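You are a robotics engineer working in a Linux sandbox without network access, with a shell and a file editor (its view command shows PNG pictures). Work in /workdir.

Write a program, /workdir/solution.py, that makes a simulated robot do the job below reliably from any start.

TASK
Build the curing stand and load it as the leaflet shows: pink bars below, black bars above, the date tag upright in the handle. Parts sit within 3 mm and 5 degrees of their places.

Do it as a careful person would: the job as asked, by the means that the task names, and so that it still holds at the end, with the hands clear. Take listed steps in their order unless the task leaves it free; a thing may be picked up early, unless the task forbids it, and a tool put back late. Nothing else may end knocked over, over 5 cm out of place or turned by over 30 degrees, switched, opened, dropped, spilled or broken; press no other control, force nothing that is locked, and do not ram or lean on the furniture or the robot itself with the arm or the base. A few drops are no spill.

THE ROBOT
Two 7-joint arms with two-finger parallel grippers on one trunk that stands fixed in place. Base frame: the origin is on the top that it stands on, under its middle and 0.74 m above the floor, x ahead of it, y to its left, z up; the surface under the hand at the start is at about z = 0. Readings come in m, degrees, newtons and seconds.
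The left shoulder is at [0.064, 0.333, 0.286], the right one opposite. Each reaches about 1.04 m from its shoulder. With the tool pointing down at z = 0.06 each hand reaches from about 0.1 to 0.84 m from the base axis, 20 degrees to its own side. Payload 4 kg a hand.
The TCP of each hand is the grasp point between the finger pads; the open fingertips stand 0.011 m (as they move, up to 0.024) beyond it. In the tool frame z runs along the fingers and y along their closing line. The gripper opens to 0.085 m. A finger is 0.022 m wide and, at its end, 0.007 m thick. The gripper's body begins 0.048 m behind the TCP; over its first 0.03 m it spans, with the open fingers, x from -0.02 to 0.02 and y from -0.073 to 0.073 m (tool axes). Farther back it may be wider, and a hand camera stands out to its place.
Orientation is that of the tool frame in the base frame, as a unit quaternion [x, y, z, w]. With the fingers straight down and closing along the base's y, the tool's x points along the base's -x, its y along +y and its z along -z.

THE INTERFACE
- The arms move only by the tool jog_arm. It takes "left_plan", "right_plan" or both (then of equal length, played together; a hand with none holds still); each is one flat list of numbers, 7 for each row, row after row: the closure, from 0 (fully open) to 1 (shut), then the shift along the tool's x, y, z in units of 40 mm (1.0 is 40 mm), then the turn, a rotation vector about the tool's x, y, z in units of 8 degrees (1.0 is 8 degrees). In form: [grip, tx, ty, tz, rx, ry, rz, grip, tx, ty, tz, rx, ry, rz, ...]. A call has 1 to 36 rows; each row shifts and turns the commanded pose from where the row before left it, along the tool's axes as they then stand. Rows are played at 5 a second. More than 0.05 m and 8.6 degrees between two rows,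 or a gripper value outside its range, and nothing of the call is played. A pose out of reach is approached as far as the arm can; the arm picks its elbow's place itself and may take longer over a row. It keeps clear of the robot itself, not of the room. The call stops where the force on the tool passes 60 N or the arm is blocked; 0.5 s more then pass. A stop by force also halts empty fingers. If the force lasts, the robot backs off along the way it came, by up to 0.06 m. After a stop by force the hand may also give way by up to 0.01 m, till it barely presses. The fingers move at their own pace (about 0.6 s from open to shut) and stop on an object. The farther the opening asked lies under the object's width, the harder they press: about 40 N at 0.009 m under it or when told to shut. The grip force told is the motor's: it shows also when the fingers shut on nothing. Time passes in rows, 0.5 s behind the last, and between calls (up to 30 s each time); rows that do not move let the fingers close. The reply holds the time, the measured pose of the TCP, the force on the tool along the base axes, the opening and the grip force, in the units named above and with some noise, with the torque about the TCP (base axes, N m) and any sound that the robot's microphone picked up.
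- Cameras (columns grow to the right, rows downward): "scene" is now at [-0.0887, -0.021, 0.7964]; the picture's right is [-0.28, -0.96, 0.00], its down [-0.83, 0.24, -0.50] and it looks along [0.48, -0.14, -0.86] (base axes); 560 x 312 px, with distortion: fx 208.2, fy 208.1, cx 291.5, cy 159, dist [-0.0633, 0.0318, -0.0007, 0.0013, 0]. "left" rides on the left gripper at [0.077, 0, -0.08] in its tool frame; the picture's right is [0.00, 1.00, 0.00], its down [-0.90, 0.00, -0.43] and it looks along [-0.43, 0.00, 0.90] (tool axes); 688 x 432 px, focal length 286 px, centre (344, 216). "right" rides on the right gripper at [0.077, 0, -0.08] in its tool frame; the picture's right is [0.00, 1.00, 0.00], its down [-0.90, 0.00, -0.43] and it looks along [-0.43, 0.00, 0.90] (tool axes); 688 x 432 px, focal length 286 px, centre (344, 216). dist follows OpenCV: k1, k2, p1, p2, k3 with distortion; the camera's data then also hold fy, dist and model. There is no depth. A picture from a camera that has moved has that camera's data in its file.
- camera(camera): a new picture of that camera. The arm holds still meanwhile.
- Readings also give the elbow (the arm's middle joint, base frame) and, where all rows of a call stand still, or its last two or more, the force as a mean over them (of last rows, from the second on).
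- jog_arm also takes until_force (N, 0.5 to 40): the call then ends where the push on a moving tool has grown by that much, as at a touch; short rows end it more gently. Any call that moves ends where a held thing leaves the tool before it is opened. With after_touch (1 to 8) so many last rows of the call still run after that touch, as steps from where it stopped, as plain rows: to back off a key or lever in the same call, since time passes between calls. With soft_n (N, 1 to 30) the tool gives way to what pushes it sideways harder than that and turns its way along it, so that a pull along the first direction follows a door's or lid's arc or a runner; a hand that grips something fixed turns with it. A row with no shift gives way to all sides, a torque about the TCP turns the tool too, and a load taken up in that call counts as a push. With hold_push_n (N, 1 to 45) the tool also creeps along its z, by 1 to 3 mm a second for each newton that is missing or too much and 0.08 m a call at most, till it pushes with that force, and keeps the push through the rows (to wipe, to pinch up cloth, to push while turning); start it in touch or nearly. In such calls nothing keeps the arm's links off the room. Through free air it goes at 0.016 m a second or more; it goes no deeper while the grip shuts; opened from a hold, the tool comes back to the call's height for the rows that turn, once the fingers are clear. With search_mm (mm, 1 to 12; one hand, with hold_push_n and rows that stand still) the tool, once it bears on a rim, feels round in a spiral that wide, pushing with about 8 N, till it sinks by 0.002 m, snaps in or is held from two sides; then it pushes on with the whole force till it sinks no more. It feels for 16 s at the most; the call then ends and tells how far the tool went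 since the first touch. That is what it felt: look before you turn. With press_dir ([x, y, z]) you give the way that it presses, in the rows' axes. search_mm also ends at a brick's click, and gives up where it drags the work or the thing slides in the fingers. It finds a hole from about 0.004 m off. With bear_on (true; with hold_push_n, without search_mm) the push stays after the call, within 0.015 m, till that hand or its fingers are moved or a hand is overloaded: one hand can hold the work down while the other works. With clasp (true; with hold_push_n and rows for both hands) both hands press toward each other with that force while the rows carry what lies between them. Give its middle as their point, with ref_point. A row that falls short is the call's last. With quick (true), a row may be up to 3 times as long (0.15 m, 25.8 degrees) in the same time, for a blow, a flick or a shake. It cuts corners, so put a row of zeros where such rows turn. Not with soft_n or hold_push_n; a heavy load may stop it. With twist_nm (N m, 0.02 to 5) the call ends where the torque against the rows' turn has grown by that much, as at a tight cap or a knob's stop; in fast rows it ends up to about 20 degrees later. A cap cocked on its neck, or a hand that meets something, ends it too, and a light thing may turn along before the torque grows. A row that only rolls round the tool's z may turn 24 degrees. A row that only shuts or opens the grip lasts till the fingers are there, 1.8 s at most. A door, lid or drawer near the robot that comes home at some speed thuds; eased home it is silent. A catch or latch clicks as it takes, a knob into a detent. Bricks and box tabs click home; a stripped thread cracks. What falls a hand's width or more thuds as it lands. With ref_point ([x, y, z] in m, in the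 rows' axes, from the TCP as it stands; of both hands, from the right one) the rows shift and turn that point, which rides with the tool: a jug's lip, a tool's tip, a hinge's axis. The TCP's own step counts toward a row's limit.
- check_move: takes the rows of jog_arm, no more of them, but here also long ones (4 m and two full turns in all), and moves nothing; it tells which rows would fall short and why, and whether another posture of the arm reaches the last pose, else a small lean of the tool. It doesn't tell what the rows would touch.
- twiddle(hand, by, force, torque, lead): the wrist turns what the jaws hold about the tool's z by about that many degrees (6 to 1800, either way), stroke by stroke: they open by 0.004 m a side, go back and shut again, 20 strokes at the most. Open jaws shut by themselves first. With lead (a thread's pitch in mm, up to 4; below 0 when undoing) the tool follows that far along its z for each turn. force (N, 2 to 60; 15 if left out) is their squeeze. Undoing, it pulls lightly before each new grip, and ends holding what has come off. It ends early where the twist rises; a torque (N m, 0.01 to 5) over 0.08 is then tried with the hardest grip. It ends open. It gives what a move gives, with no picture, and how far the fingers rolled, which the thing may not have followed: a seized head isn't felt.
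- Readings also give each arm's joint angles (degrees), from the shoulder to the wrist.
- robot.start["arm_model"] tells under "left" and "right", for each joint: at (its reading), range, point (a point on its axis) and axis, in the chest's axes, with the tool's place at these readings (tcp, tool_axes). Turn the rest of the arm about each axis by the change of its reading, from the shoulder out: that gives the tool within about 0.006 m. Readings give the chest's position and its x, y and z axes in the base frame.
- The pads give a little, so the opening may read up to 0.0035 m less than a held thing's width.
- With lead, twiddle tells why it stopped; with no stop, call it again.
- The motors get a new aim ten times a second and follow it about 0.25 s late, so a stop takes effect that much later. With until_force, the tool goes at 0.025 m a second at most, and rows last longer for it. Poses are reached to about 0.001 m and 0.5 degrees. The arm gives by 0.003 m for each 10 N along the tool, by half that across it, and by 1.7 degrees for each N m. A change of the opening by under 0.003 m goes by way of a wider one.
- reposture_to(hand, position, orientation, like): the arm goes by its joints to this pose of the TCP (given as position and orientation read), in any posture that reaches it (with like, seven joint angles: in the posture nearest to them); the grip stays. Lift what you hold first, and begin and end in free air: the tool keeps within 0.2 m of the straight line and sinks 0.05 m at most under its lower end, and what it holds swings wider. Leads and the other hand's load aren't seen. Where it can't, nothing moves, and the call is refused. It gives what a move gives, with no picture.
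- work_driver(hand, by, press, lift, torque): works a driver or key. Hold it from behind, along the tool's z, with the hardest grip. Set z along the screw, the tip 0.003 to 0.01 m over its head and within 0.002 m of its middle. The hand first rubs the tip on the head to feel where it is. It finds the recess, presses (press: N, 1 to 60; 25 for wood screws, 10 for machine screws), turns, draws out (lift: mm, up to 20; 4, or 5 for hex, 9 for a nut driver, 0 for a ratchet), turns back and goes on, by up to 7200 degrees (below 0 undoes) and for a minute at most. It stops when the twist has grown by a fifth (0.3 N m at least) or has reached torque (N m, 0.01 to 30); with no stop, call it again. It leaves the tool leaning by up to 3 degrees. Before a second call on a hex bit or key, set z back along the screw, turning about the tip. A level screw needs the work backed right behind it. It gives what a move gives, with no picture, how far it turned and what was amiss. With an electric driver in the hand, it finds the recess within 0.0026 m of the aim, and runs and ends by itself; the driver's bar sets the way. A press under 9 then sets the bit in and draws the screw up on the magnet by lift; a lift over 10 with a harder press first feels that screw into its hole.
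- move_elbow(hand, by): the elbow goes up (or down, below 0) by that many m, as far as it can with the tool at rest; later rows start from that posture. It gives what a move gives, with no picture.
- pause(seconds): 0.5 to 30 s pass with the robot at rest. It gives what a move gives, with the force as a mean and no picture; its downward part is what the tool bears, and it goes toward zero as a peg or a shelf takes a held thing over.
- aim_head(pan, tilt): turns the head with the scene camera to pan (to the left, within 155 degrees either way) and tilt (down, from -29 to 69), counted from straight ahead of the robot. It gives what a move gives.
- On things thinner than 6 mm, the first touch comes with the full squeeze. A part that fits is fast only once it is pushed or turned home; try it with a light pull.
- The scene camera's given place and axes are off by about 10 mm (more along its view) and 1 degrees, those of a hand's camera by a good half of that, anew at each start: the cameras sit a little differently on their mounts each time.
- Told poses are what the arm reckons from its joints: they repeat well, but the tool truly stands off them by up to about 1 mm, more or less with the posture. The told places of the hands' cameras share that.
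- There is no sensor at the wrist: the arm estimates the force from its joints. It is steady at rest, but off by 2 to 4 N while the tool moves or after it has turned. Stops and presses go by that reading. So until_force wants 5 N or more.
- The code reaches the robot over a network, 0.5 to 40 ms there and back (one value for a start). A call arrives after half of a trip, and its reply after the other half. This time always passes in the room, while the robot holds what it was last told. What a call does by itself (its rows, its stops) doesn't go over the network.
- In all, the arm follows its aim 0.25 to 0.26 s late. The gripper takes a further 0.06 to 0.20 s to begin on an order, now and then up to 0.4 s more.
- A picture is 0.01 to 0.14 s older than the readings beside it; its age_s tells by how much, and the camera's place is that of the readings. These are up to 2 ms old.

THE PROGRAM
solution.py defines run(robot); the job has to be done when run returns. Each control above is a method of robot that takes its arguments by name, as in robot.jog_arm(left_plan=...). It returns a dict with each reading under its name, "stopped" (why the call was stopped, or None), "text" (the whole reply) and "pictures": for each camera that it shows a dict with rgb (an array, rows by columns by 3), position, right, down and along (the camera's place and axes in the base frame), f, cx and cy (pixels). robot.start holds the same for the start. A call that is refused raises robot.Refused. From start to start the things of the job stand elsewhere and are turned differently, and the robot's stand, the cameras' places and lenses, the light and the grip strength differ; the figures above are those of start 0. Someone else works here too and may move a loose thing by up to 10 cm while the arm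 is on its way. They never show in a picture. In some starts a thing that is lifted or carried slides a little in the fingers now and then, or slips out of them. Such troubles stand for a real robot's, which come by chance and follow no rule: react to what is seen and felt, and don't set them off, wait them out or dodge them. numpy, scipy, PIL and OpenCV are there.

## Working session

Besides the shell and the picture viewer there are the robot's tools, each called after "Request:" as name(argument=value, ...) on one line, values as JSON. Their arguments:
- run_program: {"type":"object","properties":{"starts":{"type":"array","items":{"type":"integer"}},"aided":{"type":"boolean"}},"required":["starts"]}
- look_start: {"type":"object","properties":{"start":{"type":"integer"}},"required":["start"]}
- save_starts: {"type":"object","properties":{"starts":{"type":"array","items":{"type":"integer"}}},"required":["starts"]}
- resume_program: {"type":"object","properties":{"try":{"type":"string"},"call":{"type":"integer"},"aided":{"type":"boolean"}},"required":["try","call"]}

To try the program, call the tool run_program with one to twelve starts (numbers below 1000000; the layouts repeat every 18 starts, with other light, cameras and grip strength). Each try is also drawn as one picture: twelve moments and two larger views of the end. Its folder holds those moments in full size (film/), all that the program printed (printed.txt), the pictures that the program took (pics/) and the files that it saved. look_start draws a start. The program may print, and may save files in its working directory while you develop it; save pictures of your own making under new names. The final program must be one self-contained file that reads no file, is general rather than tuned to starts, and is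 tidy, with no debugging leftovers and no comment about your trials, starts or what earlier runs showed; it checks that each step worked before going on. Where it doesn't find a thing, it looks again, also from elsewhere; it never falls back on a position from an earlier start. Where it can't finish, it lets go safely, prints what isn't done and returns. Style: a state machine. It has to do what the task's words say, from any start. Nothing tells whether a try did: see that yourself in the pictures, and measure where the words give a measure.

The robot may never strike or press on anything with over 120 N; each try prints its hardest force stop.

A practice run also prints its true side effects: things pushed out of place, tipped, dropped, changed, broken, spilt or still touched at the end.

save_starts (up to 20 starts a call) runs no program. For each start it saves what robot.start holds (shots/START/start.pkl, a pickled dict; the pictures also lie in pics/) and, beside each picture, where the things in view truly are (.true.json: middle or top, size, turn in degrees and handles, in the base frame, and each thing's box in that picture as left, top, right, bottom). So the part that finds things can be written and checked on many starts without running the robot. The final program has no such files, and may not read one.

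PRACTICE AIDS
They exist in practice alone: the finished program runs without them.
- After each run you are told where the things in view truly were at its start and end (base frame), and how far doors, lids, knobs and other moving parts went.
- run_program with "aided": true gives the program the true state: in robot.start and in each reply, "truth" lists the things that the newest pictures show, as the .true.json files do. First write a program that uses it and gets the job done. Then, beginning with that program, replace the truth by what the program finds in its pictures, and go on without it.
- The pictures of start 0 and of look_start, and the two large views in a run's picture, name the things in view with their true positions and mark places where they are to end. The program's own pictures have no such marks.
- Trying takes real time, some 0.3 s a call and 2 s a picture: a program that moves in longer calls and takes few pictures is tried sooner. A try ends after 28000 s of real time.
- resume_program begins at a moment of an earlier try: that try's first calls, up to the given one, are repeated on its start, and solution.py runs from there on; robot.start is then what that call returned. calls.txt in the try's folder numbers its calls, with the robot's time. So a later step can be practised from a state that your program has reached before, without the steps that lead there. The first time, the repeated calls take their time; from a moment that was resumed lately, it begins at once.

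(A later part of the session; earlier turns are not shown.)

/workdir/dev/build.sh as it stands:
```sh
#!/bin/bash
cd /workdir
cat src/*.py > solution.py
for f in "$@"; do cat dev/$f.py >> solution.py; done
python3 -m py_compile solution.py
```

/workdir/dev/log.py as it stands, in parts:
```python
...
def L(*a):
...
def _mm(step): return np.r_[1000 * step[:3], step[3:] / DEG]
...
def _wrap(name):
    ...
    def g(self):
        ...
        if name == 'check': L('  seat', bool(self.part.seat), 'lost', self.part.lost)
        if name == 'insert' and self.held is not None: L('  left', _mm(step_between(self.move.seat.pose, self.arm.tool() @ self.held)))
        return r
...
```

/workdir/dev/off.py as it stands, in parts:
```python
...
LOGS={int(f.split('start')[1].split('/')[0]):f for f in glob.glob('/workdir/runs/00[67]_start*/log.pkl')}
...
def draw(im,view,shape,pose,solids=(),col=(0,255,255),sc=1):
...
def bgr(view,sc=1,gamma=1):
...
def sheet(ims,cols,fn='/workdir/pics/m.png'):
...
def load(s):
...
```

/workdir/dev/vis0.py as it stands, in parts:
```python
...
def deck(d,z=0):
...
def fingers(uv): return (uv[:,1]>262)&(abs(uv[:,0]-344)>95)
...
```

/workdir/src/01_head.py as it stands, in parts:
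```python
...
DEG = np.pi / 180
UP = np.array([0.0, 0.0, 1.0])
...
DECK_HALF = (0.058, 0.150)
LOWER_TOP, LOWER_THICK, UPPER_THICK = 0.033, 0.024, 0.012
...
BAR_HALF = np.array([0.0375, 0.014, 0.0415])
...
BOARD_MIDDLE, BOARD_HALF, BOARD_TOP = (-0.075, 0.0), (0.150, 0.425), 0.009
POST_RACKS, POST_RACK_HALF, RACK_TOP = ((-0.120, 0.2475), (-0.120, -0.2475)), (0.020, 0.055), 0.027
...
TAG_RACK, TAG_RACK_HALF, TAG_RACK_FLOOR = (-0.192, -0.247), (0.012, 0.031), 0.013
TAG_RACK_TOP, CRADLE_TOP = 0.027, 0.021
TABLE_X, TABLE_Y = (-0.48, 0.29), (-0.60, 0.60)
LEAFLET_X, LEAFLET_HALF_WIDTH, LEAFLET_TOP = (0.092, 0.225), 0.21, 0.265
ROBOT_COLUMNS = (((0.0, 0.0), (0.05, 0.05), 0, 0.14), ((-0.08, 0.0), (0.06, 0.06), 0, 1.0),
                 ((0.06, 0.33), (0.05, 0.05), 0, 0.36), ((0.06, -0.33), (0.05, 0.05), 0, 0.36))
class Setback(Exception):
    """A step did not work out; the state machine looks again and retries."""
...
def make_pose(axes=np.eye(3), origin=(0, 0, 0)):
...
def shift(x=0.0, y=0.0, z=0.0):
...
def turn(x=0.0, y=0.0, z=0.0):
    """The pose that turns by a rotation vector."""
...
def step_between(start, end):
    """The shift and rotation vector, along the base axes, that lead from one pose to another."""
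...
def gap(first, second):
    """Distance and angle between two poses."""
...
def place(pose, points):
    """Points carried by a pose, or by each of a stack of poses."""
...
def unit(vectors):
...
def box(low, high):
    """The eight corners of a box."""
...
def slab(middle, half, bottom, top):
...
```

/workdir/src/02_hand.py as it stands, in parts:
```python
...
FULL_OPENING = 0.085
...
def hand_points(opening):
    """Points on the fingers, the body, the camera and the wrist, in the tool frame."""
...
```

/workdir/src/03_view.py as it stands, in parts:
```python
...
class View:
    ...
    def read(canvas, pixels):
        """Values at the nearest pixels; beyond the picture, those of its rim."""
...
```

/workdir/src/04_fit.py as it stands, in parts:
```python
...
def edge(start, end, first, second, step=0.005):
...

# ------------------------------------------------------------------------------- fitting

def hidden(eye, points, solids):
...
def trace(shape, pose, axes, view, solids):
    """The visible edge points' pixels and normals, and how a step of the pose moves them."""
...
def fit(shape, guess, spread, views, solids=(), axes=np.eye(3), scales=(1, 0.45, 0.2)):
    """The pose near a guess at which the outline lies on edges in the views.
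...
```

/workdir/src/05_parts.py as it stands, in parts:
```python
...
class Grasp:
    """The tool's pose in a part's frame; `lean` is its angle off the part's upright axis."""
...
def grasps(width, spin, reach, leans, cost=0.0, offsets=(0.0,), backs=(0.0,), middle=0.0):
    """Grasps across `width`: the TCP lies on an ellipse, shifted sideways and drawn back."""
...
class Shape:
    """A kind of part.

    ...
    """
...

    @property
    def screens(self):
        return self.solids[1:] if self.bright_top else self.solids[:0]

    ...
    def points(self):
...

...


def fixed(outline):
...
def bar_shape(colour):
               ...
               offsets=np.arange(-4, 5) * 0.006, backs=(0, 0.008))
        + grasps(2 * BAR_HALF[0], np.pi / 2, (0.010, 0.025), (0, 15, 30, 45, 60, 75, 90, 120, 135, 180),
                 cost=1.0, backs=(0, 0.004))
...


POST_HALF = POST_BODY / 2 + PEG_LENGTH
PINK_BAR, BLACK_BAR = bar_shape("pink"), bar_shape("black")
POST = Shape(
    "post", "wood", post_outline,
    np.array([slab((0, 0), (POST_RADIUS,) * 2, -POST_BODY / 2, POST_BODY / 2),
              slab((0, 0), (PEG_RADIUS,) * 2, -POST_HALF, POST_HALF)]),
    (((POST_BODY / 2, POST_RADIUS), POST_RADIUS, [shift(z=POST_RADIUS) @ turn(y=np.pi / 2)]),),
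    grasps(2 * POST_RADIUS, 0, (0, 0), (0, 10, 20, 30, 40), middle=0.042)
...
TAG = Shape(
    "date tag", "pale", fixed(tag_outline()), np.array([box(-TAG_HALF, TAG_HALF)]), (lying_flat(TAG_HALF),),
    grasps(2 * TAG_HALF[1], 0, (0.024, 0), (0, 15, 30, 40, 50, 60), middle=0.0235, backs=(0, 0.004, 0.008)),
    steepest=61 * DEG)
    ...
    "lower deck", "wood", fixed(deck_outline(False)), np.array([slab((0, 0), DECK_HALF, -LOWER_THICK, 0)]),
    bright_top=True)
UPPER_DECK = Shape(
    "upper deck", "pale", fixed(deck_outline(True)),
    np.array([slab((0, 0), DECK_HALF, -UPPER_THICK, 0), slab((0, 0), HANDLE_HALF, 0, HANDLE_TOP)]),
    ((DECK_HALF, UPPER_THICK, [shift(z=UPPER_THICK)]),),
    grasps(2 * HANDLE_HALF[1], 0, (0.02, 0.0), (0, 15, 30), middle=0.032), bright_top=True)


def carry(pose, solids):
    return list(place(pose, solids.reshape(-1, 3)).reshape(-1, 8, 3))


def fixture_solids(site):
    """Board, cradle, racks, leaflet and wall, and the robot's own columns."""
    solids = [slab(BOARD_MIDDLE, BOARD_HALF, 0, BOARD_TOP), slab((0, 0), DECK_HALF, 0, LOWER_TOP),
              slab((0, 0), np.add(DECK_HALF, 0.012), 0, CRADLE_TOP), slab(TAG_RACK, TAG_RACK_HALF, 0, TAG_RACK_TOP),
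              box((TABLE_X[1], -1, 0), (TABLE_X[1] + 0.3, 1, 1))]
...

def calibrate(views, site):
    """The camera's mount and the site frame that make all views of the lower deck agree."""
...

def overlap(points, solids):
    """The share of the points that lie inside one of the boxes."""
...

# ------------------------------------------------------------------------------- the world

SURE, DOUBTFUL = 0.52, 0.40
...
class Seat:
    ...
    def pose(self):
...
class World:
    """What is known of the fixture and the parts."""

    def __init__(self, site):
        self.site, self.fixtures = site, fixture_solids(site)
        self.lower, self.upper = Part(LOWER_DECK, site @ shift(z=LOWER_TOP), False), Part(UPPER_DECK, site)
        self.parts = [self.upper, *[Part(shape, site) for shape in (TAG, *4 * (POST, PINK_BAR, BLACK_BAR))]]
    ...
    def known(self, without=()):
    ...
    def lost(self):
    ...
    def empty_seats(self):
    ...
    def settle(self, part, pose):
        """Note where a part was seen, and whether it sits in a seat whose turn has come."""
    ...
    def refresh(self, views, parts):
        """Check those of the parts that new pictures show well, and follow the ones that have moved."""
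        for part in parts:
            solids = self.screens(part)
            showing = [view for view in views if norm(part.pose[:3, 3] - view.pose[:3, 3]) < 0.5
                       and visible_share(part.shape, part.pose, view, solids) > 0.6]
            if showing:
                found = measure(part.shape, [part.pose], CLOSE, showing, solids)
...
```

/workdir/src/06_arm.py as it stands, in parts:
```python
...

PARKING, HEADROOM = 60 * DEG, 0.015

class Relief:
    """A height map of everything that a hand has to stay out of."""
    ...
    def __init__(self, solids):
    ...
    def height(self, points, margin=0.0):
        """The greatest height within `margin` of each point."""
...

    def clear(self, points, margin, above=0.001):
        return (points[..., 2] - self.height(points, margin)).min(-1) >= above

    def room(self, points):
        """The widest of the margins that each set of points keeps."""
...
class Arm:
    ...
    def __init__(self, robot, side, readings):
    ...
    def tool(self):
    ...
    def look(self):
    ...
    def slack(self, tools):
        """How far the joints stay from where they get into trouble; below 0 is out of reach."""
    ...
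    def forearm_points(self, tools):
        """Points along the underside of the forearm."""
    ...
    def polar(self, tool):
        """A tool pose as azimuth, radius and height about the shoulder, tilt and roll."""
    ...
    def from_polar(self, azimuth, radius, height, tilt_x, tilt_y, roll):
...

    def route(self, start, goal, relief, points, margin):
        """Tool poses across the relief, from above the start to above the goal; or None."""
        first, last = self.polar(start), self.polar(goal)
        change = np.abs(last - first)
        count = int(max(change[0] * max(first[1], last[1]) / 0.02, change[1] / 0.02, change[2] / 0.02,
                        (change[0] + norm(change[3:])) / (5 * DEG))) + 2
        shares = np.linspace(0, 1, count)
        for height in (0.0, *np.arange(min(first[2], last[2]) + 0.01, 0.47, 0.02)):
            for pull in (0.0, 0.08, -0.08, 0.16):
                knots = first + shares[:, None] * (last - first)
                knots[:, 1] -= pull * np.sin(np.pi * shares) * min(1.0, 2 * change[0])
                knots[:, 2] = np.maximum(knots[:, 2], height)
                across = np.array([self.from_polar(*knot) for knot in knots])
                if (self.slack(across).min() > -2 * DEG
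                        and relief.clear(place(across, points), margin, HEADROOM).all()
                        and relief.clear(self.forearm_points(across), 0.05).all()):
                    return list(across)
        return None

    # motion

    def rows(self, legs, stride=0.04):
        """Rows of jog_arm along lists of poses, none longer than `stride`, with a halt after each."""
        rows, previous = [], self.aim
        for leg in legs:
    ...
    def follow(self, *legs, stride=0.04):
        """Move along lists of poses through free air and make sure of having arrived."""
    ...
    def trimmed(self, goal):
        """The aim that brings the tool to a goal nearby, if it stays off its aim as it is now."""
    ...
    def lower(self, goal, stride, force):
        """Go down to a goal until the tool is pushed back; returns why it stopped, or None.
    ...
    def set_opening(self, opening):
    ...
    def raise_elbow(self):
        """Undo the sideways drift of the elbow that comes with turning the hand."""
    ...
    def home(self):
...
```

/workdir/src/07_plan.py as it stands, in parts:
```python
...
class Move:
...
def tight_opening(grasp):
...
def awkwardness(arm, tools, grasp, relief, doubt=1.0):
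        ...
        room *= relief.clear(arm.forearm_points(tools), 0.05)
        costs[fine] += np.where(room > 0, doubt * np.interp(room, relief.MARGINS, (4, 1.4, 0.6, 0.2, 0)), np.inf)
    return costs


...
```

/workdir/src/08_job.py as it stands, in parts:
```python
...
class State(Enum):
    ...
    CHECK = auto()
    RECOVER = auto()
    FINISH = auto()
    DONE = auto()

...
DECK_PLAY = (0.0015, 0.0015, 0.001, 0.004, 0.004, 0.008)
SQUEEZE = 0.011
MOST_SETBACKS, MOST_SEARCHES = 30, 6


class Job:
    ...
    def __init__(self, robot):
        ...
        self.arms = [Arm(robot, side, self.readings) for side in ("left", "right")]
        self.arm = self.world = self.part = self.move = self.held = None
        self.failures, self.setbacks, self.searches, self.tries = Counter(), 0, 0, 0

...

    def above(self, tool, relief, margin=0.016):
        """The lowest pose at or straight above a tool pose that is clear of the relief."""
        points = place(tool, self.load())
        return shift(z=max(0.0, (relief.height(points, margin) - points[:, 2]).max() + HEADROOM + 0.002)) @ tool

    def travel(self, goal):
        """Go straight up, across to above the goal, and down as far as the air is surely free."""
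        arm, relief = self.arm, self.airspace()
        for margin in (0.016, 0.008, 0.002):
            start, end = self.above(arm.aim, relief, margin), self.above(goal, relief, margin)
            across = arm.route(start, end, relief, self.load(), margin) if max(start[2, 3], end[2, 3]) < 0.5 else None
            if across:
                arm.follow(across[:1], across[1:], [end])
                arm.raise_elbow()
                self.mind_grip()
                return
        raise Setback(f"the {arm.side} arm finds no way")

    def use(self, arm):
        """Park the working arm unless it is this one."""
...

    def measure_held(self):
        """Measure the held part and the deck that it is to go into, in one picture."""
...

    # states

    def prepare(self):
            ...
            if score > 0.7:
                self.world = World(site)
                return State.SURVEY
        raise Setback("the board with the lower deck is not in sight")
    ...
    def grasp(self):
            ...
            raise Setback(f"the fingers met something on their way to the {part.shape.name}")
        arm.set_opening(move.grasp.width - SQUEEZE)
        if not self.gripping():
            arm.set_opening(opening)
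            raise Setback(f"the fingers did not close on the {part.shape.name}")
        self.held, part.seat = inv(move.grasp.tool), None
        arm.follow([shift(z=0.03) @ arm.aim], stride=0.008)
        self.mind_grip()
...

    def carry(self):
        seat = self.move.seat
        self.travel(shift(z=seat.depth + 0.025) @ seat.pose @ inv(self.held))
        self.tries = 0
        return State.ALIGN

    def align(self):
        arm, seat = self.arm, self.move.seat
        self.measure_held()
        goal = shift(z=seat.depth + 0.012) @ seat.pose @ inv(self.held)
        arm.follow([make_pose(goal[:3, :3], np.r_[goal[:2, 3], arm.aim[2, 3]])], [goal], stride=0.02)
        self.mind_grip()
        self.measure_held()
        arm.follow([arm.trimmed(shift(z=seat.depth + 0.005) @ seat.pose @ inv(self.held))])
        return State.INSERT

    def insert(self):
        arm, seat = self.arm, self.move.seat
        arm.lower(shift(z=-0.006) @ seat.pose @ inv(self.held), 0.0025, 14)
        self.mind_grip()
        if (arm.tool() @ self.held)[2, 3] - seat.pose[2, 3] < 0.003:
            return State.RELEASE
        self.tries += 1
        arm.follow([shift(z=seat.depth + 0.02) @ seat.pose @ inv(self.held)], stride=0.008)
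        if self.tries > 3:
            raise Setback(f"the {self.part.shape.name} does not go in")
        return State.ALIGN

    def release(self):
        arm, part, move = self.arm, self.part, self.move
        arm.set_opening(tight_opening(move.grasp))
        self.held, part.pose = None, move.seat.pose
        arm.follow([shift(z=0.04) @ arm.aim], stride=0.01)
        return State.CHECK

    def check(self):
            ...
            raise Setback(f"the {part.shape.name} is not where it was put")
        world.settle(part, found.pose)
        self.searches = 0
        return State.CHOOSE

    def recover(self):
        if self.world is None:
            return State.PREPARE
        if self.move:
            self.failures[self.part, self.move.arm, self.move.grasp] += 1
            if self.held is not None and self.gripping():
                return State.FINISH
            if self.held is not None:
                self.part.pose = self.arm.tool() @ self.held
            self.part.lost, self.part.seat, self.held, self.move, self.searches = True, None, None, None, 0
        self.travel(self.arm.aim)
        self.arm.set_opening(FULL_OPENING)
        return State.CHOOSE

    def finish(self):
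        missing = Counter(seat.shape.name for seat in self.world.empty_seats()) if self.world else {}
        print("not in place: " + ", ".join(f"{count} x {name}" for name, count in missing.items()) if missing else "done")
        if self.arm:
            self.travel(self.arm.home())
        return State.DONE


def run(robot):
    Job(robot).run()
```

```bash
cd /workdir && python3 - <<'EOF'
p='src/06_arm.py';s=open(p).read()
old=s[s.index('    def route(self'):s.index('    # motion')]
new='''    def route(self, start, goal, relief, points, margin):
        """The lowest row of tool poses over the relief from above the start to above the goal; or None."""
        first, last = self.polar(start), self.polar(goal)
        change = np.abs(last - first)
        count = int(max(change[0] * max(first[1], last[1]) / 0.02, change[1] / 0.02,
                        (change[0] + norm(change[3:])) / (5 * DEG))) + 2
        shares = np.linspace(0, 1, count)
        ramps = 0.02 * np.maximum(np.abs(np.subtract.outer(range(count), range(count))) - 1, 0)
        routes = []
        for pull in (0.0, 0.06, -0.06, 0.12, -0.12, 0.2):
            knots = first + shares[:, None] * (last - first)
            knots[:, 1] -= pull * np.sin(np.pi * shares) * min(1.0, 2 * change[0])
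            tools = np.array([self.from_polar(*knot) for knot in knots])
            needs = (knots[:, 2] + relief.rise(place(tools, points), margin) - ramps).max(1)
            heights = np.minimum(np.maximum.accumulate(needs), np.maximum.accumulate(needs[::-1])[::-1])
            for extra in (0.0, 0.05, 0.1):
                tools[:, 2, 3] = heights + extra
                if (heights.max() + extra < 0.5 and self.slack(tools).min() > -2 * DEG
                        and relief.clear(self.forearm_points(tools), 0.05).all()):
                    routes.append((heights.mean() + extra + 0.3 * abs(pull), list(tools)))
                    break
        return min(routes, key=lambda route: route[0])[1] if routes else None

'''
s=s.replace(old,new)
s=s.replace('''    def room(self, points):''','''    def rise(self, points, margin):
        """How far each set of points has to go up to travel safely."""
        return np.maximum((self.height(points, margin) - points[..., 2]).max(-1) + HEADROOM, 0.0)

    def room(self, points):''')
s=s.replace('''    def clear(self, points, margin, above=0.001):''','''    def clear(self, points, margin, above=0.001):''')
s=s.replace('PARKING, HEADROOM = 60 * DEG, 0.015','PARKING, HEADROOM = 60 * DEG, 0.016')
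open(p,'w').write(s)

p='src/07_plan.py';s=open(p).read()
s=s.replace('''        costs[fine] += np.where(room > 0, doubt * np.interp(room, relief.MARGINS, (4, 1.4, 0.6, 0.2, 0)), np.inf)
''','''        costs[fine] += np.where(room > 0, doubt * np.interp(room, relief.MARGINS, (4, 1.4, 0.6, 0.2, 0)), np.inf)
        costs[fine] += 7 * np.maximum(norm(tools[:, :2, 3] - arm.shoulder[:2], axis=1) - 0.52, 0)
''')
open(p,'w').write(s)

p='src/01_head.py';s=open(p).read()
s=s.replace('LEAFLET_X, LEAFLET_HALF_WIDTH, LEAFLET_TOP = (0.092, 0.225), 0.21, 0.265','LEAFLET_FOOT, LEAFLET_LEAN, LEAFLET_HALF_WIDTH, LEAFLET_TOP = 0.093, 0.132, 0.21, 0.265')
open(p,'w').write(s)

p='src/04_fit.py';s=open(p).read()
s=s.replace('''# ------------------------------------------------------------------------------- fitting
''','''def leaflet_outline():
    """The rim of the leaflet's front; its frame lies in the middle of its foot."""
    top, side = np.array([LEAFLET_LEAN, 0, LEAFLET_TOP]), np.array([0, LEAFLET_HALF_WIDTH, 0])
    front = unit(np.cross(top, side))
    return np.vstack([edge(-side, side, front, -unit(top), 0.02), edge(top - side, top + side, front, unit(top), 0.02),
                      edge(side, top + side, front, unit(side)), edge(-side, top - side, front, -unit(side))])


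# ------------------------------------------------------------------------------- fitting
''')
open(p,'w').write(s)

p='src/05_parts.py';s=open(p).read()
old=s[s.index('        + grasps(2 * BAR_HALF[0], np.pi / 2'):s.index('POST_HALF =')]
new='''        + grasps(2 * BAR_HALF[0], np.pi / 2, (0.010, 0.025), (0, 15, 30, 180), cost=1.0, backs=(0, 0.004))
        + [grasp for middle in (0.012, 0.0, 0.022, -0.012, 0.031, -0.022, -0.031) for grasp in grasps(
            2 * BAR_HALF[0], np.pi / 2, (0.010, 0), (45, 60, 75, 90, 105, 120, 135),
            cost=1.0 + 20 * abs(middle - 0.012), backs=(0.002,), middle=middle)])


'''
s=s.replace(old,new)
s=s.replace('''    @property
    def screens(self):''','''    def __post_init__(self):
        self.grasps = [grasp for grasp in self.grasps
                       if not overlap(place(grasp.tool, hand_points(grasp.width + 0.002)), 1.02 * self.solids)]

    @property
    def screens(self):''')
ov=s[s.index('def overlap('):s.index('# ------------------------------------------------------------------------------- the world')]
s=s.replace(ov,'')
s=s.replace('''def carry(pose, solids):
    return list(place(pose, solids.reshape(-1, 3)).reshape(-1, 8, 3))


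''','')
old=s[s.index('def fixture_solids'):s.index('def calibrate')]
new='''def fixture_solids(site, leaflet):
    """Board, cradle, racks, leaflet and wall, and the robot's own columns."""
    solids = [slab(BOARD_MIDDLE, BOARD_HALF, 0, BOARD_TOP), slab((0, 0), DECK_HALF, 0, LOWER_TOP),
              slab((0, 0), np.add(DECK_HALF, 0.012), 0, CRADLE_TOP), slab(TAG_RACK, TAG_RACK_HALF, 0, TAG_RACK_TOP),
              box((TABLE_X[1], -1, 0), (TABLE_X[1] + 0.3, 1, 1))]
    solids += [slab(rack, POST_RACK_HALF, 0, RACK_TOP) for rack in POST_RACKS]
    return carry(site, np.array(solids)) + carry(leaflet, LEAFLET.solids) + [slab(*column) for column in ROBOT_COLUMNS]


'''
s=s.replace(old,new)
s=s.replace('''bright_top=True)


def fixture_solids''','''bright_top=True)
LEAFLET = Shape(
    "leaflet", "pale", fixed(leaflet_outline()),
    np.array([box((k / 20 * LEAFLET_LEAN, -LEAFLET_HALF_WIDTH, 0), (0.2, LEAFLET_HALF_WIDTH, (k + 1) / 20 * LEAFLET_TOP))
              for k in range(20)]))


def fixture_solids''')
s=s.replace('''    def __init__(self, site):
        self.site, self.fixtures = site, fixture_solids(site)
''','''    def __init__(self, site, views=()):
        self.site, self.leaflet = site, site @ shift(LEAFLET_FOOT)
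        if views:
            found = max((fit(LEAFLET, self.leaflet @ shift(y=y), (0.004, 0.01, 0.001, 0.003, 0.003, 0.02), views)
                         for y in (0, 0.025, -0.025)), key=lambda found: found.support)
            self.leaflet = found.pose if found.support > SURE else self.leaflet
        self.fixtures = fixture_solids(site, self.leaflet)
''')
open(p,'w').write(s)
p='src/01_head.py';s=open(p).read()
s=s.rstrip('\n')+'''


def carry(pose, solids):
    return list(place(pose, solids.reshape(-1, 3)).reshape(-1, 8, 3))


'''+ov
open(p,'w').write(s)
EOF
cat > dev/t_x.py <<'EOF'
t00=__import__('time').time()
exec(open('/workdir/dev/off.py').read())
print(time.time()-t00,[len(s.grasps) for s in (PINK_BAR,POST,TAG,UPPER_DECK)])
for s in sorted(LOGS):
    fr,V=load(s);t0=time.time();w=World(fr[0],V);t1=time.time()
    f=fit(LEAFLET,w.leaflet,(0.004, 0.01, 0.001, 0.003, 0.003, 0.02),V);st=step_between(fr[0],w.leaflet)
    print(s,'%.2f %d %.1fs'%(f.support,f.count,t1-t0),1000*st[:3],st[3:]/DEG)
EOF
python3 dev/t_x.py; python3 dev/t_plan.py 3
```

```text
0.4855959415435791 [226, 33, 33, 5]
0 0.47 623 0.2s [93.   -0.11  0.  ] [0. 0. 0.]
2 0.46 599 0.2s [93.    0.08  0.  ] [0. 0. 0.]
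3 0.45 619 0.2s [93.    0.07  0.  ] [0. 0. 0.]
7 0.51 662 0.2s [93.   -0.02  0.  ] [0. 0. 0.]
8 0.47 628 0.2s [93.    0.03  0.  ] [0. 0. 0.]
10 0.48 551 0.2s [93.    0.01  0.  ] [0. 0. 0.]
11 0.48 650 0.3s [93.    0.27  0.  ] [0. 0. 0.]
12 0.51 701 0.4s [93.   -0.08  0.  ] [0. 0. 0.]
15 0.54 597 0.2s [93.71  0.38  0.5 ] [-0.03 -0.01 -0.  ]
16 0.42 553 0.2s [93.    0.23  0.  ] [0. 0. 0.]
3 0 12s piR0.0 piL0.0 piL0.9 piL1.4w poR0.1 poR0.2 poL0.3 poL0.3 upR0.3 blL0.1 blR0.3 blL1.0/15 blL8.0/45w* blL0.2 daL0.2
3 1 13s piR0.0 piL0.0 piL0.9 piL1.4w poR0.1 poR0.2 poL0.3 poL0.3 upR0.3 blL0.1 blR0.3 blL1.0/15 blL8.6/120w** blL3.7/45w* blL0.2 daL0.2
```

```bash
cd /workdir && cat > dev/t_x.py <<'EOF'
exec(open('/workdir/dev/off.py').read())
fr,V=load(3);w=World(fr[0],V)
f=fit(LEAFLET,w.leaflet,(0.004, 0.01, 0.001, 0.003, 0.003, 0.02),V);print(1000*step_between(w.leaflet,f.pose))
ims=[]
for v in V:
    n=len(trace(LEAFLET,f.pose,np.eye(3),v,())[0])
    if n>30:
        g=fit(LEAFLET,f.pose,(0.001,0.001,0.001,0.001,0.001,0.001),[v]);print(v.tag,n,round(g.support,2))
        im=bgr(v,1,0.8);draw(im,v,LEAFLET,f.pose,(),(0,0,255));ims.append(im)
sheet(ims[:6],3)
EOF
python3 dev/t_x.py
```

```text
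[ 1.14 -1.41  0.34 -0.46  0.13 -0.  ]
lc0 35 0.62
lc3 48 0.48
lsA 59 0.45
lsC 66 0.61
lsD 50 0.22
rc0 34 0.53
rc2 41 0.23
rc3 50 0.48
rsA 61 0.38
rsC 69 0.58
rsD 54 0.92
```

View /workdir/pics/m.png

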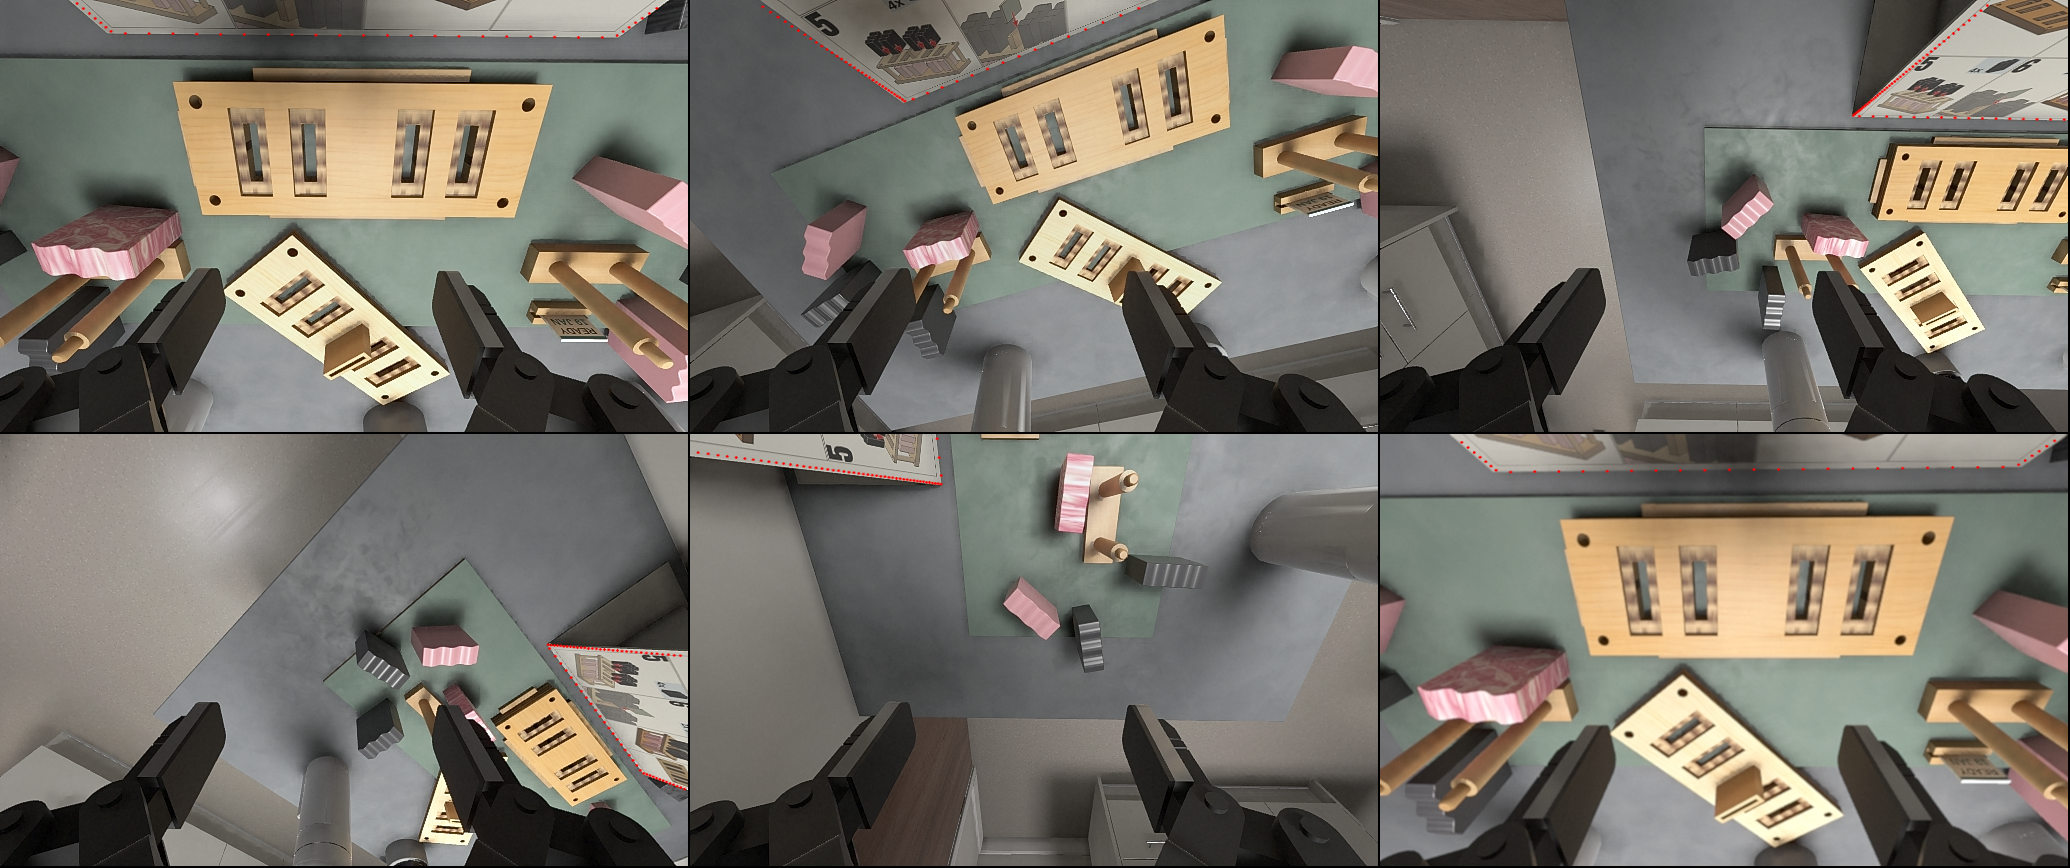

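```bash
cd /workdir && cat > dev/t_x.py <<'EOF'
exec(open('/workdir/dev/off.py').read())
for s in (3,16,7):
    fr,V=load(s);out=[]
    for hw in (0.21,0.211,0.212):
      for ln in (0.130,0.132):
        LEAFLET_HALF_WIDTH=hw;LEAFLET_LEAN=ln;LEAFLET.outline=fixed(leaflet_outline())
        f=fit(LEAFLET,fr[0]@shift(0.093),(0.004, 0.01, 0.001, 0.003, 0.003, 0.02),V);out.append('%.2f'%f.support)
    print(s,out,1000*step_between(fr[0],f.pose)[:3])
EOF
python3 dev/t_x.py
```

```text
3 ['0.46', '0.45', '0.52', '0.53', '0.47', '0.48'] [94.06 -1.01  0.46]
16 ['0.42', '0.42', '0.45', '0.45', '0.49', '0.49'] [94.1   0.63  0.46]
7 ['0.50', '0.51', '0.44', '0.45', '0.43', '0.43'] [93.65  1.88  0.34]
```

```bash
cd /workdir && sed -i 's/0.093, 0.132, 0.21, 0.265/0.094, 0.132, 0.211, 0.265/' src/01_head.py && python3 - <<'EOF'
p='src/05_parts.py';s=open(p).read()
s=s.replace("self.leaflet = found.pose if found.support > SURE else self.leaflet","self.leaflet = found.pose if found.support > 0.3 else self.leaflet")
open(p,'w').write(s)
p='src/08_job.py';s=open(p).read()
def rep(a,b):
    global s
    assert a in s,a
    s=s.replace(a,b)
def repdef(name,nxt,new):
    global s
    s=s[:s.index('    def %s(self'%name)]+new+s[s.index(nxt,s.index('    def %s(self'%name)):]
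rep('''    RECOVER = auto()
''','''    RECOVER = auto()
    REROUTE = auto()
''')
rep('''SQUEEZE = 0.011
''','''SQUEEZE = 0.011
# Where to feel for an opening that a part has missed, along and across the fingers.
FEELERS = ((0, 0), (0, 0), (0.0016, 0), (-0.0016, 0), (0, 0.0012), (0, -0.0012), (0.0032, 0), (-0.0032, 0))
''')
rep("self.failures, self.setbacks, self.searches, self.tries = Counter(), 0, 0, 0","self.failures = Counter()\n        self.setbacks = self.searches = self.misses = self.reroutes = 0")
repdef('above','    def use(self','''    def above(self, tool, relief, margin=0.016):
        """The lowest pose at or straight above a tool pose that is clear of the relief."""
        return shift(z=relief.rise(place(tool, self.load()), margin)) @ tool

    def travel(self, goal):
        """Go straight up, across to above the goal, and down as far as the air is surely free."""
        arm, relief = self.arm, self.airspace()
        for margin in (0.016, 0.008, 0.002):
            across = arm.route(arm.aim, goal, relief, self.load(), margin)
            if across:
                arm.follow(across[:1], across[1:], [self.above(goal, relief, margin)])
                arm.raise_elbow()
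                self.mind_grip()
                return
        raise Setback(f"the {arm.side} arm finds no way")

''')
repdef('measure_held','    # states','''    def measure_held(self, view):
        """Measure how the part sits in the fingers; returns whether it shows well enough."""
        shape, solids = self.part.shape, self.world.screens(self.part)
        found = fit(shape, view.tool @ self.held, IN_HAND, [view], solids, view.tool[:3, :3])
        if found.support < SURE:
            slid = [fit(shape, view.tool @ shift(x, 0, z) @ turn(y=tilt) @ self.held, IN_HAND, [view], solids, view.tool[:3, :3])
                    for x, z, tilt in product((-0.008, 0.008), (-0.002, 0.01), (-0.15, 0, 0.15))]
            found = max([found, *[other for other in slid if other.support > max(SURE, found.support + 0.1)]],
                        key=lambda found: found.support)
        if found.support > DOUBTFUL:
            self.held = inv(view.tool) @ found.pose
        return found.support > DOUBTFUL or found.count < 25

    def sight(self):
        """The tool pose that seats the held part, from one picture of both the part and the deck."""
        view = self.arm.look()
        self.measure_held(view)
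        self.measure_host(view, view.tool @ self.held)
        return self.move.seat.pose @ inv(self.held)

''')
rep("            self.world = World(site)\n        self.world.locate","            self.world = World(site, views)\n        self.world.locate")
rep('''        arm.set_opening(move.grasp.width - SQUEEZE)
        if not self.gripping():
            arm.set_opening(opening)
            raise Setback(f"the fingers did not close on the {part.shape.name}")
        self.held, part.seat = inv(move.grasp.tool), None
''','''        arm.set_opening(move.grasp.width - SQUEEZE)
        self.held, part.seat, self.reroutes = inv(move.grasp.tool), None, 0
        if not self.gripping() or not (self.measure_held(arm.look()) or self.failures[part] > 1):
            arm.set_opening(opening)
            raise Setback(f"the fingers did not get hold of the {part.shape.name}")
''')
repdef('carry','    def release(self','''    def carry(self):
        seat = self.move.seat
        self.travel(shift(z=seat.depth + 0.025) @ seat.pose @ inv(self.held))
        self.misses = 0
        return State.ALIGN

    def align(self):
        arm, seat = self.arm, self.move.seat
        goal = self.sight()
        if not np.isfinite(awkwardness(arm, goal[None], self.move.grasp, Relief(self.world.solids([self.part])))[0]):
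            raise Setback(f"the {self.part.shape.name} has slid too far in the fingers")
        near = shift(z=seat.depth + 0.012) @ goal
        arm.follow([make_pose(near[:3, :3], np.r_[near[:2, 3], arm.aim[2, 3]])], [near], stride=0.02)
        self.mind_grip()
        goal = self.sight()
        along, across = FEELERS[self.misses]
        aside = along * np.cross(goal[:3, 1], UP) + across * goal[:3, 1] + (seat.depth + 0.005) * UP
        arm.follow([arm.trimmed(shift(*aside) @ goal)])
        self.goal = shift(*aside[:2]) @ goal
        return State.INSERT

    def insert(self):
        arm, seat = self.arm, self.move.seat
        arm.lower(shift(z=-0.007) @ self.goal, 0.0025, 14 if seat.depth else 8)
        self.mind_grip()
        if arm.tool()[2, 3] - self.goal[2, 3] < 0.003:
            return State.RELEASE
        arm.follow([shift(z=seat.depth + 0.02) @ self.goal], stride=0.008)
        self.misses += 1
        if self.misses == (len(FEELERS) if seat.depth else 2):
            raise Setback(f"the {self.part.shape.name} does not go into its place")
        return State.ALIGN

''')
rep("self.arm = self.world = self.part = self.move = self.held = None","self.arm = self.world = self.part = self.move = self.held = self.goal = None")
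rep('''        world.settle(part, found.pose)
        self.searches = 0
''','''        world.settle(part, found.pose)
        world.refresh([view], world.known([part]))
        self.searches = 0
''')
repdef('recover','def run(robot)','''    def recover(self):
        if self.world is None:
            return State.PREPARE
        part, move = self.part, self.move
        if move:
            self.failures.update([part, (part, move.arm, move.grasp)])
            if self.held is not None and self.gripping():
                return State.REROUTE
            if self.held is not None:
                part.pose = self.arm.tool() @ self.held
            part.lost, part.seat, self.held, self.move, self.searches = True, None, None, None, 0
        self.travel(self.arm.aim)
        self.arm.set_opening(FULL_OPENING)
        return State.CHOOSE

    def reroute(self):
        """Find another place for the part in the hand: a seat at first, then somewhere to take it anew."""
        world, part, move = self.world, self.part, self.move
        self.reroutes += 1
        planner = Planner(world, self.arms, part, self.failures)
        pick = Move(0.0, move.arm, Grasp(inv(self.held), move.grasp.width, move.grasp.lean, 0.0), move.start)
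        groups = [*planner.stations(upright=True), *planner.stations(upright=False)]
        if self.reroutes == 1 and part.shape is world.empty_seats()[0].shape:
            groups.insert(0, planner.variants([seat for seat in world.empty_seats() if seat.shape is part.shape]))
        for seats in groups if self.reroutes < 4 else ():
            seats = [seat for seat in seats if self.reroutes == 1 or gap(seat.pose, move.seat.pose)[0] > 0.03]
            moves = planner.deliveries([pick], seats) if seats else []
            if moves:
                self.move = moves[0]
                return State.CARRY
        self.put_down()
        raise Setback(f"had to put the {part.shape.name} down")

    def put_down(self):
        """Lower the held part onto open ground, or else where the hand is, and let go of it."""
        arm, part = self.arm, self.part
        spots = Planner(self.world, self.arms, part, self.failures).spots(part.shape.rests[-1][2][0])[::12]
        for spot in sorted(spots, key=lambda spot: norm(spot.pose[:3, 3] - arm.aim[:3, 3])):
            goal = shift(*(spot.pose - arm.aim @ self.held)[:2, 3]) @ arm.aim
            if arm.route(arm.aim, goal, self.airspace(), self.load(), 0.016):
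                self.travel(goal)
                break
        arm.lower(shift(z=-0.005 - place(arm.aim, self.load())[:, 2].min()) @ arm.aim, 0.004, 8)
        arm.set_opening(tight_opening(self.move.grasp))

    def finish(self):
        if self.held is not None and self.gripping():
            self.put_down()
        self.held = None
        missing = Counter(seat.shape.name for seat in self.world.empty_seats()) if self.world else {}
        print("not in place: " + ", ".join(f"{count} x {name}" for name, count in missing.items()) if missing else "done")
        if self.arm:
            self.travel(self.arm.home())
        return State.DONE


''')
open(p,'w').write(s)
p='src/05_parts.py';s=open(p).read()
rep('''        for part in parts:
            solids = self.screens(part)
            showing''','''        for part in parts:
            if self.upper.seat and part.seat and part.seat.host is self.lower and part is not self.upper:
                continue
            solids = self.screens(part)
            showing''')
open(p,'w').write(s)
p='dev/log.py';s=open(p).read()
rep("if name == 'insert' and self.held is not None: L('  left', _mm(step_between(self.move.seat.pose, self.arm.tool() @ self.held)))","if name == 'insert': L('  left', _mm(step_between(self.move.seat.pose, self.arm.tool() @ self.held)) if r is State.RELEASE else 'MISS')\n        if name == 'check' and self.world.lost(): L('  lost', [p.shape.name for p in self.world.lost()])")
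open(p,'w').write(s)
EOF
dev/build.sh log
```

```text
(no output)
```

Request:
run_program(starts=[1,3,7,10])

```text
start 1: the program ran to its end; ended at 1043 s after 564 calls; force stops 0; side effects: none; picture: runs/017_start1/film.png
truly, at the start (base frame, m): upper deck middle [0.221, 0.223, 0.035], turned 86.0 degrees; post middle [0.322, 0.185, 0.077], turned -90.0 degrees; post middle [0.322, 0.25, 0.077], turned -90.0 degrees; post middle [0.322, -0.245, 0.077], turned -90.0 degrees; post middle [0.322, -0.31, 0.077], turned -90.0 degrees; rose soap middle [0.437, 0.175, 0.051], turned 0.0 degrees; rose soap middle [0.17, -0.072, 0.042], turned 56.0 degrees; rose soap middle [0.404, 0.434, 0.042], turned -151.0 degrees; rose soap middle [0.577, -0.331, 0.014], turned 71.0 degrees; charcoal soap middle [0.162, -0.249, 0.042], turned -133.0 degrees; charcoal soap middle [0.578, 0.284, 0.014], turned 58.0 degrees; charcoal soap middle [0.299, -0.399, 0.051], turned 87.0 degrees; charcoal soap middle [0.356, 0.304, 0.051], turned 8.0 degrees; date tag middle [0.25, -0.277, 0.036], turned -90.0 degrees; lower deck middle [0.442, -0.03, 0.021], turned -90.0 degrees; leaflet middle [0.632, -0.03, 0.133], turned -90.0 degrees
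truly, at the end (base frame, m): upper deck middle [0.443, -0.03, 0.159], turned -90.0 degrees; post middle [0.485, 0.105, 0.083], turned 0.0 degrees; post middle [0.399, 0.105, 0.083], turned 60.0 degrees; post middle [0.486, -0.165, 0.083], turned -60.0 degrees; post middle [0.4, -0.165, 0.083], turned -59.0 degrees; rose soap middle [0.443, 0.015, 0.069], turned 0.0 degrees; rose soap middle [0.443, -0.075, 0.069], turned -180.0 degrees; rose soap middle [0.443, 0.065, 0.069], turned -180.0 degrees; rose soap middle [0.443, -0.125, 0.069], turned 180.0 degrees; charcoal soap middle [0.444, 0.065, 0.181], turned -180.0 degrees; charcoal soap middle [0.448, -0.124, 0.184], turned -180.0 degrees; charcoal soap middle [0.444, 0.015, 0.181], turned 0.0 degrees; charcoal soap middle [0.444, -0.075, 0.181], turned 0.0 degrees; date tag middle [0.444, -0.03, 0.196], turned 0.0 degrees; slat middle [0.147, -0.815, 0.009], turned -92.0 degrees; washcloth middle [0.306, -0.903, 0.02], its own corners [[0.314, -0.907, 0.003], [0.36, -1.008, 0.003], [0.207, -0.881, 0.003], [0.35, -0.762, 0.004]], 32% lying open
approach: the right arm finds no way
approach: the right arm finds no way
grasp: the fingers met something on their way to the black bar
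insert: the date tag does not go into its place
done

start 3: the program ran to its end; ended at 833 s after 457 calls; force stops 0; side effects: none; picture: runs/017_start3/film.png
truly, at the start (base frame, m): upper deck middle [0.209, 0.079, 0.035], turned -138.0 degrees; post middle [0.322, 0.285, 0.077], turned -90.0 degrees; post middle [0.322, 0.35, 0.077], turned -90.0 degrees; post middle [0.322, -0.145, 0.077], turned -90.0 degrees; post middle [0.322, -0.21, 0.077], turned -90.0 degrees; rose soap middle [0.367, 0.295, 0.051], turned -95.0 degrees; rose soap middle [0.231, -0.269, 0.051], turned 13.0 degrees; rose soap middle [0.413, 0.432, 0.051], turned -42.0 degrees; rose soap middle [0.408, -0.179, 0.051], turned 58.0 degrees; charcoal soap middle [0.586, -0.193, 0.014], turned -78.0 degrees; charcoal soap middle [0.24, 0.38, 0.051], turned 178.0 degrees; charcoal soap middle [0.332, -0.32, 0.051], turned 1.0 degrees; charcoal soap middle [0.332, 0.478, 0.051], turned 101.0 degrees; date tag middle [0.25, -0.177, 0.036], turned -90.0 degrees; lower deck middle [0.442, 0.07, 0.021], turned -90.0 degrees; curing stand board middle [0.367, 0.07, 0.014], turned -90.0 degrees
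truly, at the end (base frame, m): upper deck middle [0.442, 0.071, 0.159], turned -90.0 degrees; post middle [0.485, 0.205, 0.083], turned -60.0 degrees; post middle [0.399, -0.065, 0.083], turned 30.0 degrees; post middle [0.485, -0.065, 0.083], turned -60.0 degrees; post middle [0.399, 0.205, 0.083], turned 120.0 degrees; rose soap middle [0.443, 0.165, 0.069], turned 0.0 degrees; rose soap middle [0.443, 0.026, 0.069], turned 0.0 degrees; rose soap middle [0.443, 0.115, 0.069], turned 180.0 degrees; rose soap middle [0.443, -0.024, 0.069], turned 0.0 degrees; charcoal soap middle [0.443, 0.115, 0.181], turned -180.0 degrees; charcoal soap middle [0.443, 0.027, 0.181], turned 180.0 degrees; charcoal soap middle [0.444, -0.024, 0.181], turned 0.0 degrees; charcoal soap middle [0.443, 0.165, 0.181], turned -180.0 degrees; date tag middle [0.443, 0.07, 0.196], turned 0.0 degrees; washcloth middle [0.306, -0.803, 0.02], its own corners [[0.313, -0.807, 0.003], [0.36, -0.908, 0.003], [0.207, -0.781, 0.003], [0.35, -0.662, 0.004]], 32% lying open; slat middle [0.147, -0.715, 0.009], turned -92.0 degrees
done

start 7: the program ran to its end; ended at 893 s after 533 calls; force stops 0; side effects: none; picture: runs/017_start7/film.png
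truly, at the start (base frame, m): upper deck middle [0.24, 0.046, 0.035], turned -90.0 degrees; post middle [0.322, 0.235, 0.077], turned -90.0 degrees; post middle [0.322, 0.3, 0.077], turned -90.0 degrees; post middle [0.322, -0.195, 0.077], turned -90.0 degrees; post middle [0.322, -0.26, 0.077], turned -90.0 degrees; rose soap middle [0.538, 0.523, 0.042], turned 67.0 degrees; rose soap middle [0.318, -0.339, 0.051], turned 95.0 degrees; rose soap middle [0.238, 0.225, 0.051], turned 179.0 degrees; rose soap middle [0.481, -0.266, 0.051], turned 107.0 degrees; charcoal soap middle [0.159, -0.258, 0.014], turned -77.0 degrees; charcoal soap middle [0.261, 0.348, 0.051], turned -34.0 degrees; charcoal soap middle [0.462, -0.392, 0.051], turned -46.0 degrees; charcoal soap middle [0.446, 0.251, 0.051], turned -21.0 degrees; date tag middle [0.25, -0.227, 0.036], turned -90.0 degrees; lower deck middle [0.442, 0.02, 0.021], turned -90.0 degrees; leaflet middle [0.632, 0.02, 0.133], turned -90.0 degrees
truly, at the end (base frame, m): upper deck middle [0.443, 0.02, 0.159], turned -90.0 degrees; post middle [0.485, 0.155, 0.083], turned 31.0 degrees; post middle [0.399, 0.155, 0.083], turned 60.0 degrees; post middle [0.485, -0.115, 0.083], turned 151.0 degrees; post middle [0.399, -0.115, 0.083], turned 121.0 degrees; rose soap middle [0.443, 0.115, 0.069], turned 0.0 degrees; rose soap middle [0.443, -0.075, 0.069], turned -180.0 degrees; rose soap middle [0.443, 0.065, 0.069], turned -180.0 degrees; rose soap middle [0.443, -0.025, 0.069], turned 180.0 degrees; charcoal soap middle [0.444, 0.065, 0.181], turned 0.0 degrees; charcoal soap middle [0.442, -0.026, 0.181], turned -180.0 degrees; charcoal soap middle [0.444, -0.076, 0.181], turned 180.0 degrees; charcoal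 soap middle [0.444, 0.114, 0.181], turned 1.0 degrees; date tag middle [0.443, 0.019, 0.202], turned 0.0 degrees; washcloth middle [0.306, -0.853, 0.02], its own corners [[0.313, -0.857, 0.003], [0.36, -0.958, 0.003], [0.207, -0.831, 0.003], [0.35, -0.712, 0.004]], 32% lying open; slat middle [0.147, -0.765, 0.009], turned -92.0 degrees
insert: the date tag does not go into its place
insert: the date tag does not go into its place
done

start 10: the program ran to its end; ended at 786 s after 320 calls; force stops 0; side effects: none; picture: runs/017_start10/film.png
truly, at the start (base frame, m): upper deck middle [0.13, 0.059, 0.032], turned 87.0 degrees; post middle [0.272, 0.235, 0.077], turned -90.0 degrees; post middle [0.272, 0.3, 0.077], turned -90.0 degrees; post middle [0.272, -0.195, 0.077], turned -90.0 degrees; post middle [0.272, -0.26, 0.077], turned -90.0 degrees; rose soap middle [0.529, 0.427, 0.042], turned 118.0 degrees; rose soap middle [0.255, -0.09, 0.051], turned -34.0 degrees; rose soap middle [0.444, 0.304, 0.051], turned -115.0 degrees; rose soap middle [0.401, -0.374, 0.051], turned 117.0 degrees; charcoal soap middle [0.524, -0.286, 0.014], turned -135.0 degrees; charcoal soap middle [0.281, 0.074, 0.051], turned -99.0 degrees; charcoal soap middle [0.018, -0.158, 0.042], turned 25.0 degrees; charcoal soap middle [0.27, 0.413, 0.051], turned -52.0 degrees; date tag middle [0.199, -0.227, 0.036], turned -90.0 degrees; leaflet middle [0.582, 0.02, 0.133], turned -90.0 degrees; lower deck middle [0.392, 0.02, 0.021], turned -90.0 degrees
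truly, at the end (base frame, m): upper deck middle [0.13, 0.059, 0.032], turned 87.0 degrees; post middle [0.272, 0.235, 0.077], turned -90.0 degrees; post middle [0.272, 0.3, 0.077], turned -90.0 degrees; post middle [0.272, -0.195, 0.077], turned -90.0 degrees; post middle [0.272, -0.26, 0.077], turned -90.0 degrees; rose soap middle [0.393, 0.064, 0.069], turned -180.0 degrees; rose soap middle [0.393, -0.026, 0.069], turned 0.0 degrees; rose soap middle [0.393, 0.114, 0.069], turned 0.0 degrees; rose soap middle [0.401, -0.374, 0.051], turned 117.0 degrees; charcoal soap middle [0.524, -0.286, 0.014], turned -135.0 degrees; charcoal soap middle [0.281, 0.074, 0.051], turned -99.0 degrees; charcoal soap middle [0.018, -0.158, 0.042], turned 25.0 degrees; charcoal soap middle [0.27, 0.413, 0.051], turned -52.0 degrees; date tag middle [0.2, -0.228, 0.036], turned -90.0 degrees; washcloth middle [0.256, -0.854, 0.02], its own corners [[0.263, -0.857, 0.003], [0.31, -0.958, 0.003], [0.157, -0.831, 0.003], [0.3, -0.712, 0.004]], 32% lying open; slat middle [0.097, -0.765, 0.009], turned -92.0 degrees
survey: the left arm fell short by 126 mm, 2 degrees
found no way to take a pink bar
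not in place: 1 x pink bar, 4 x post, 1 x upper deck, 4 x black bar, 1 x date tag
```

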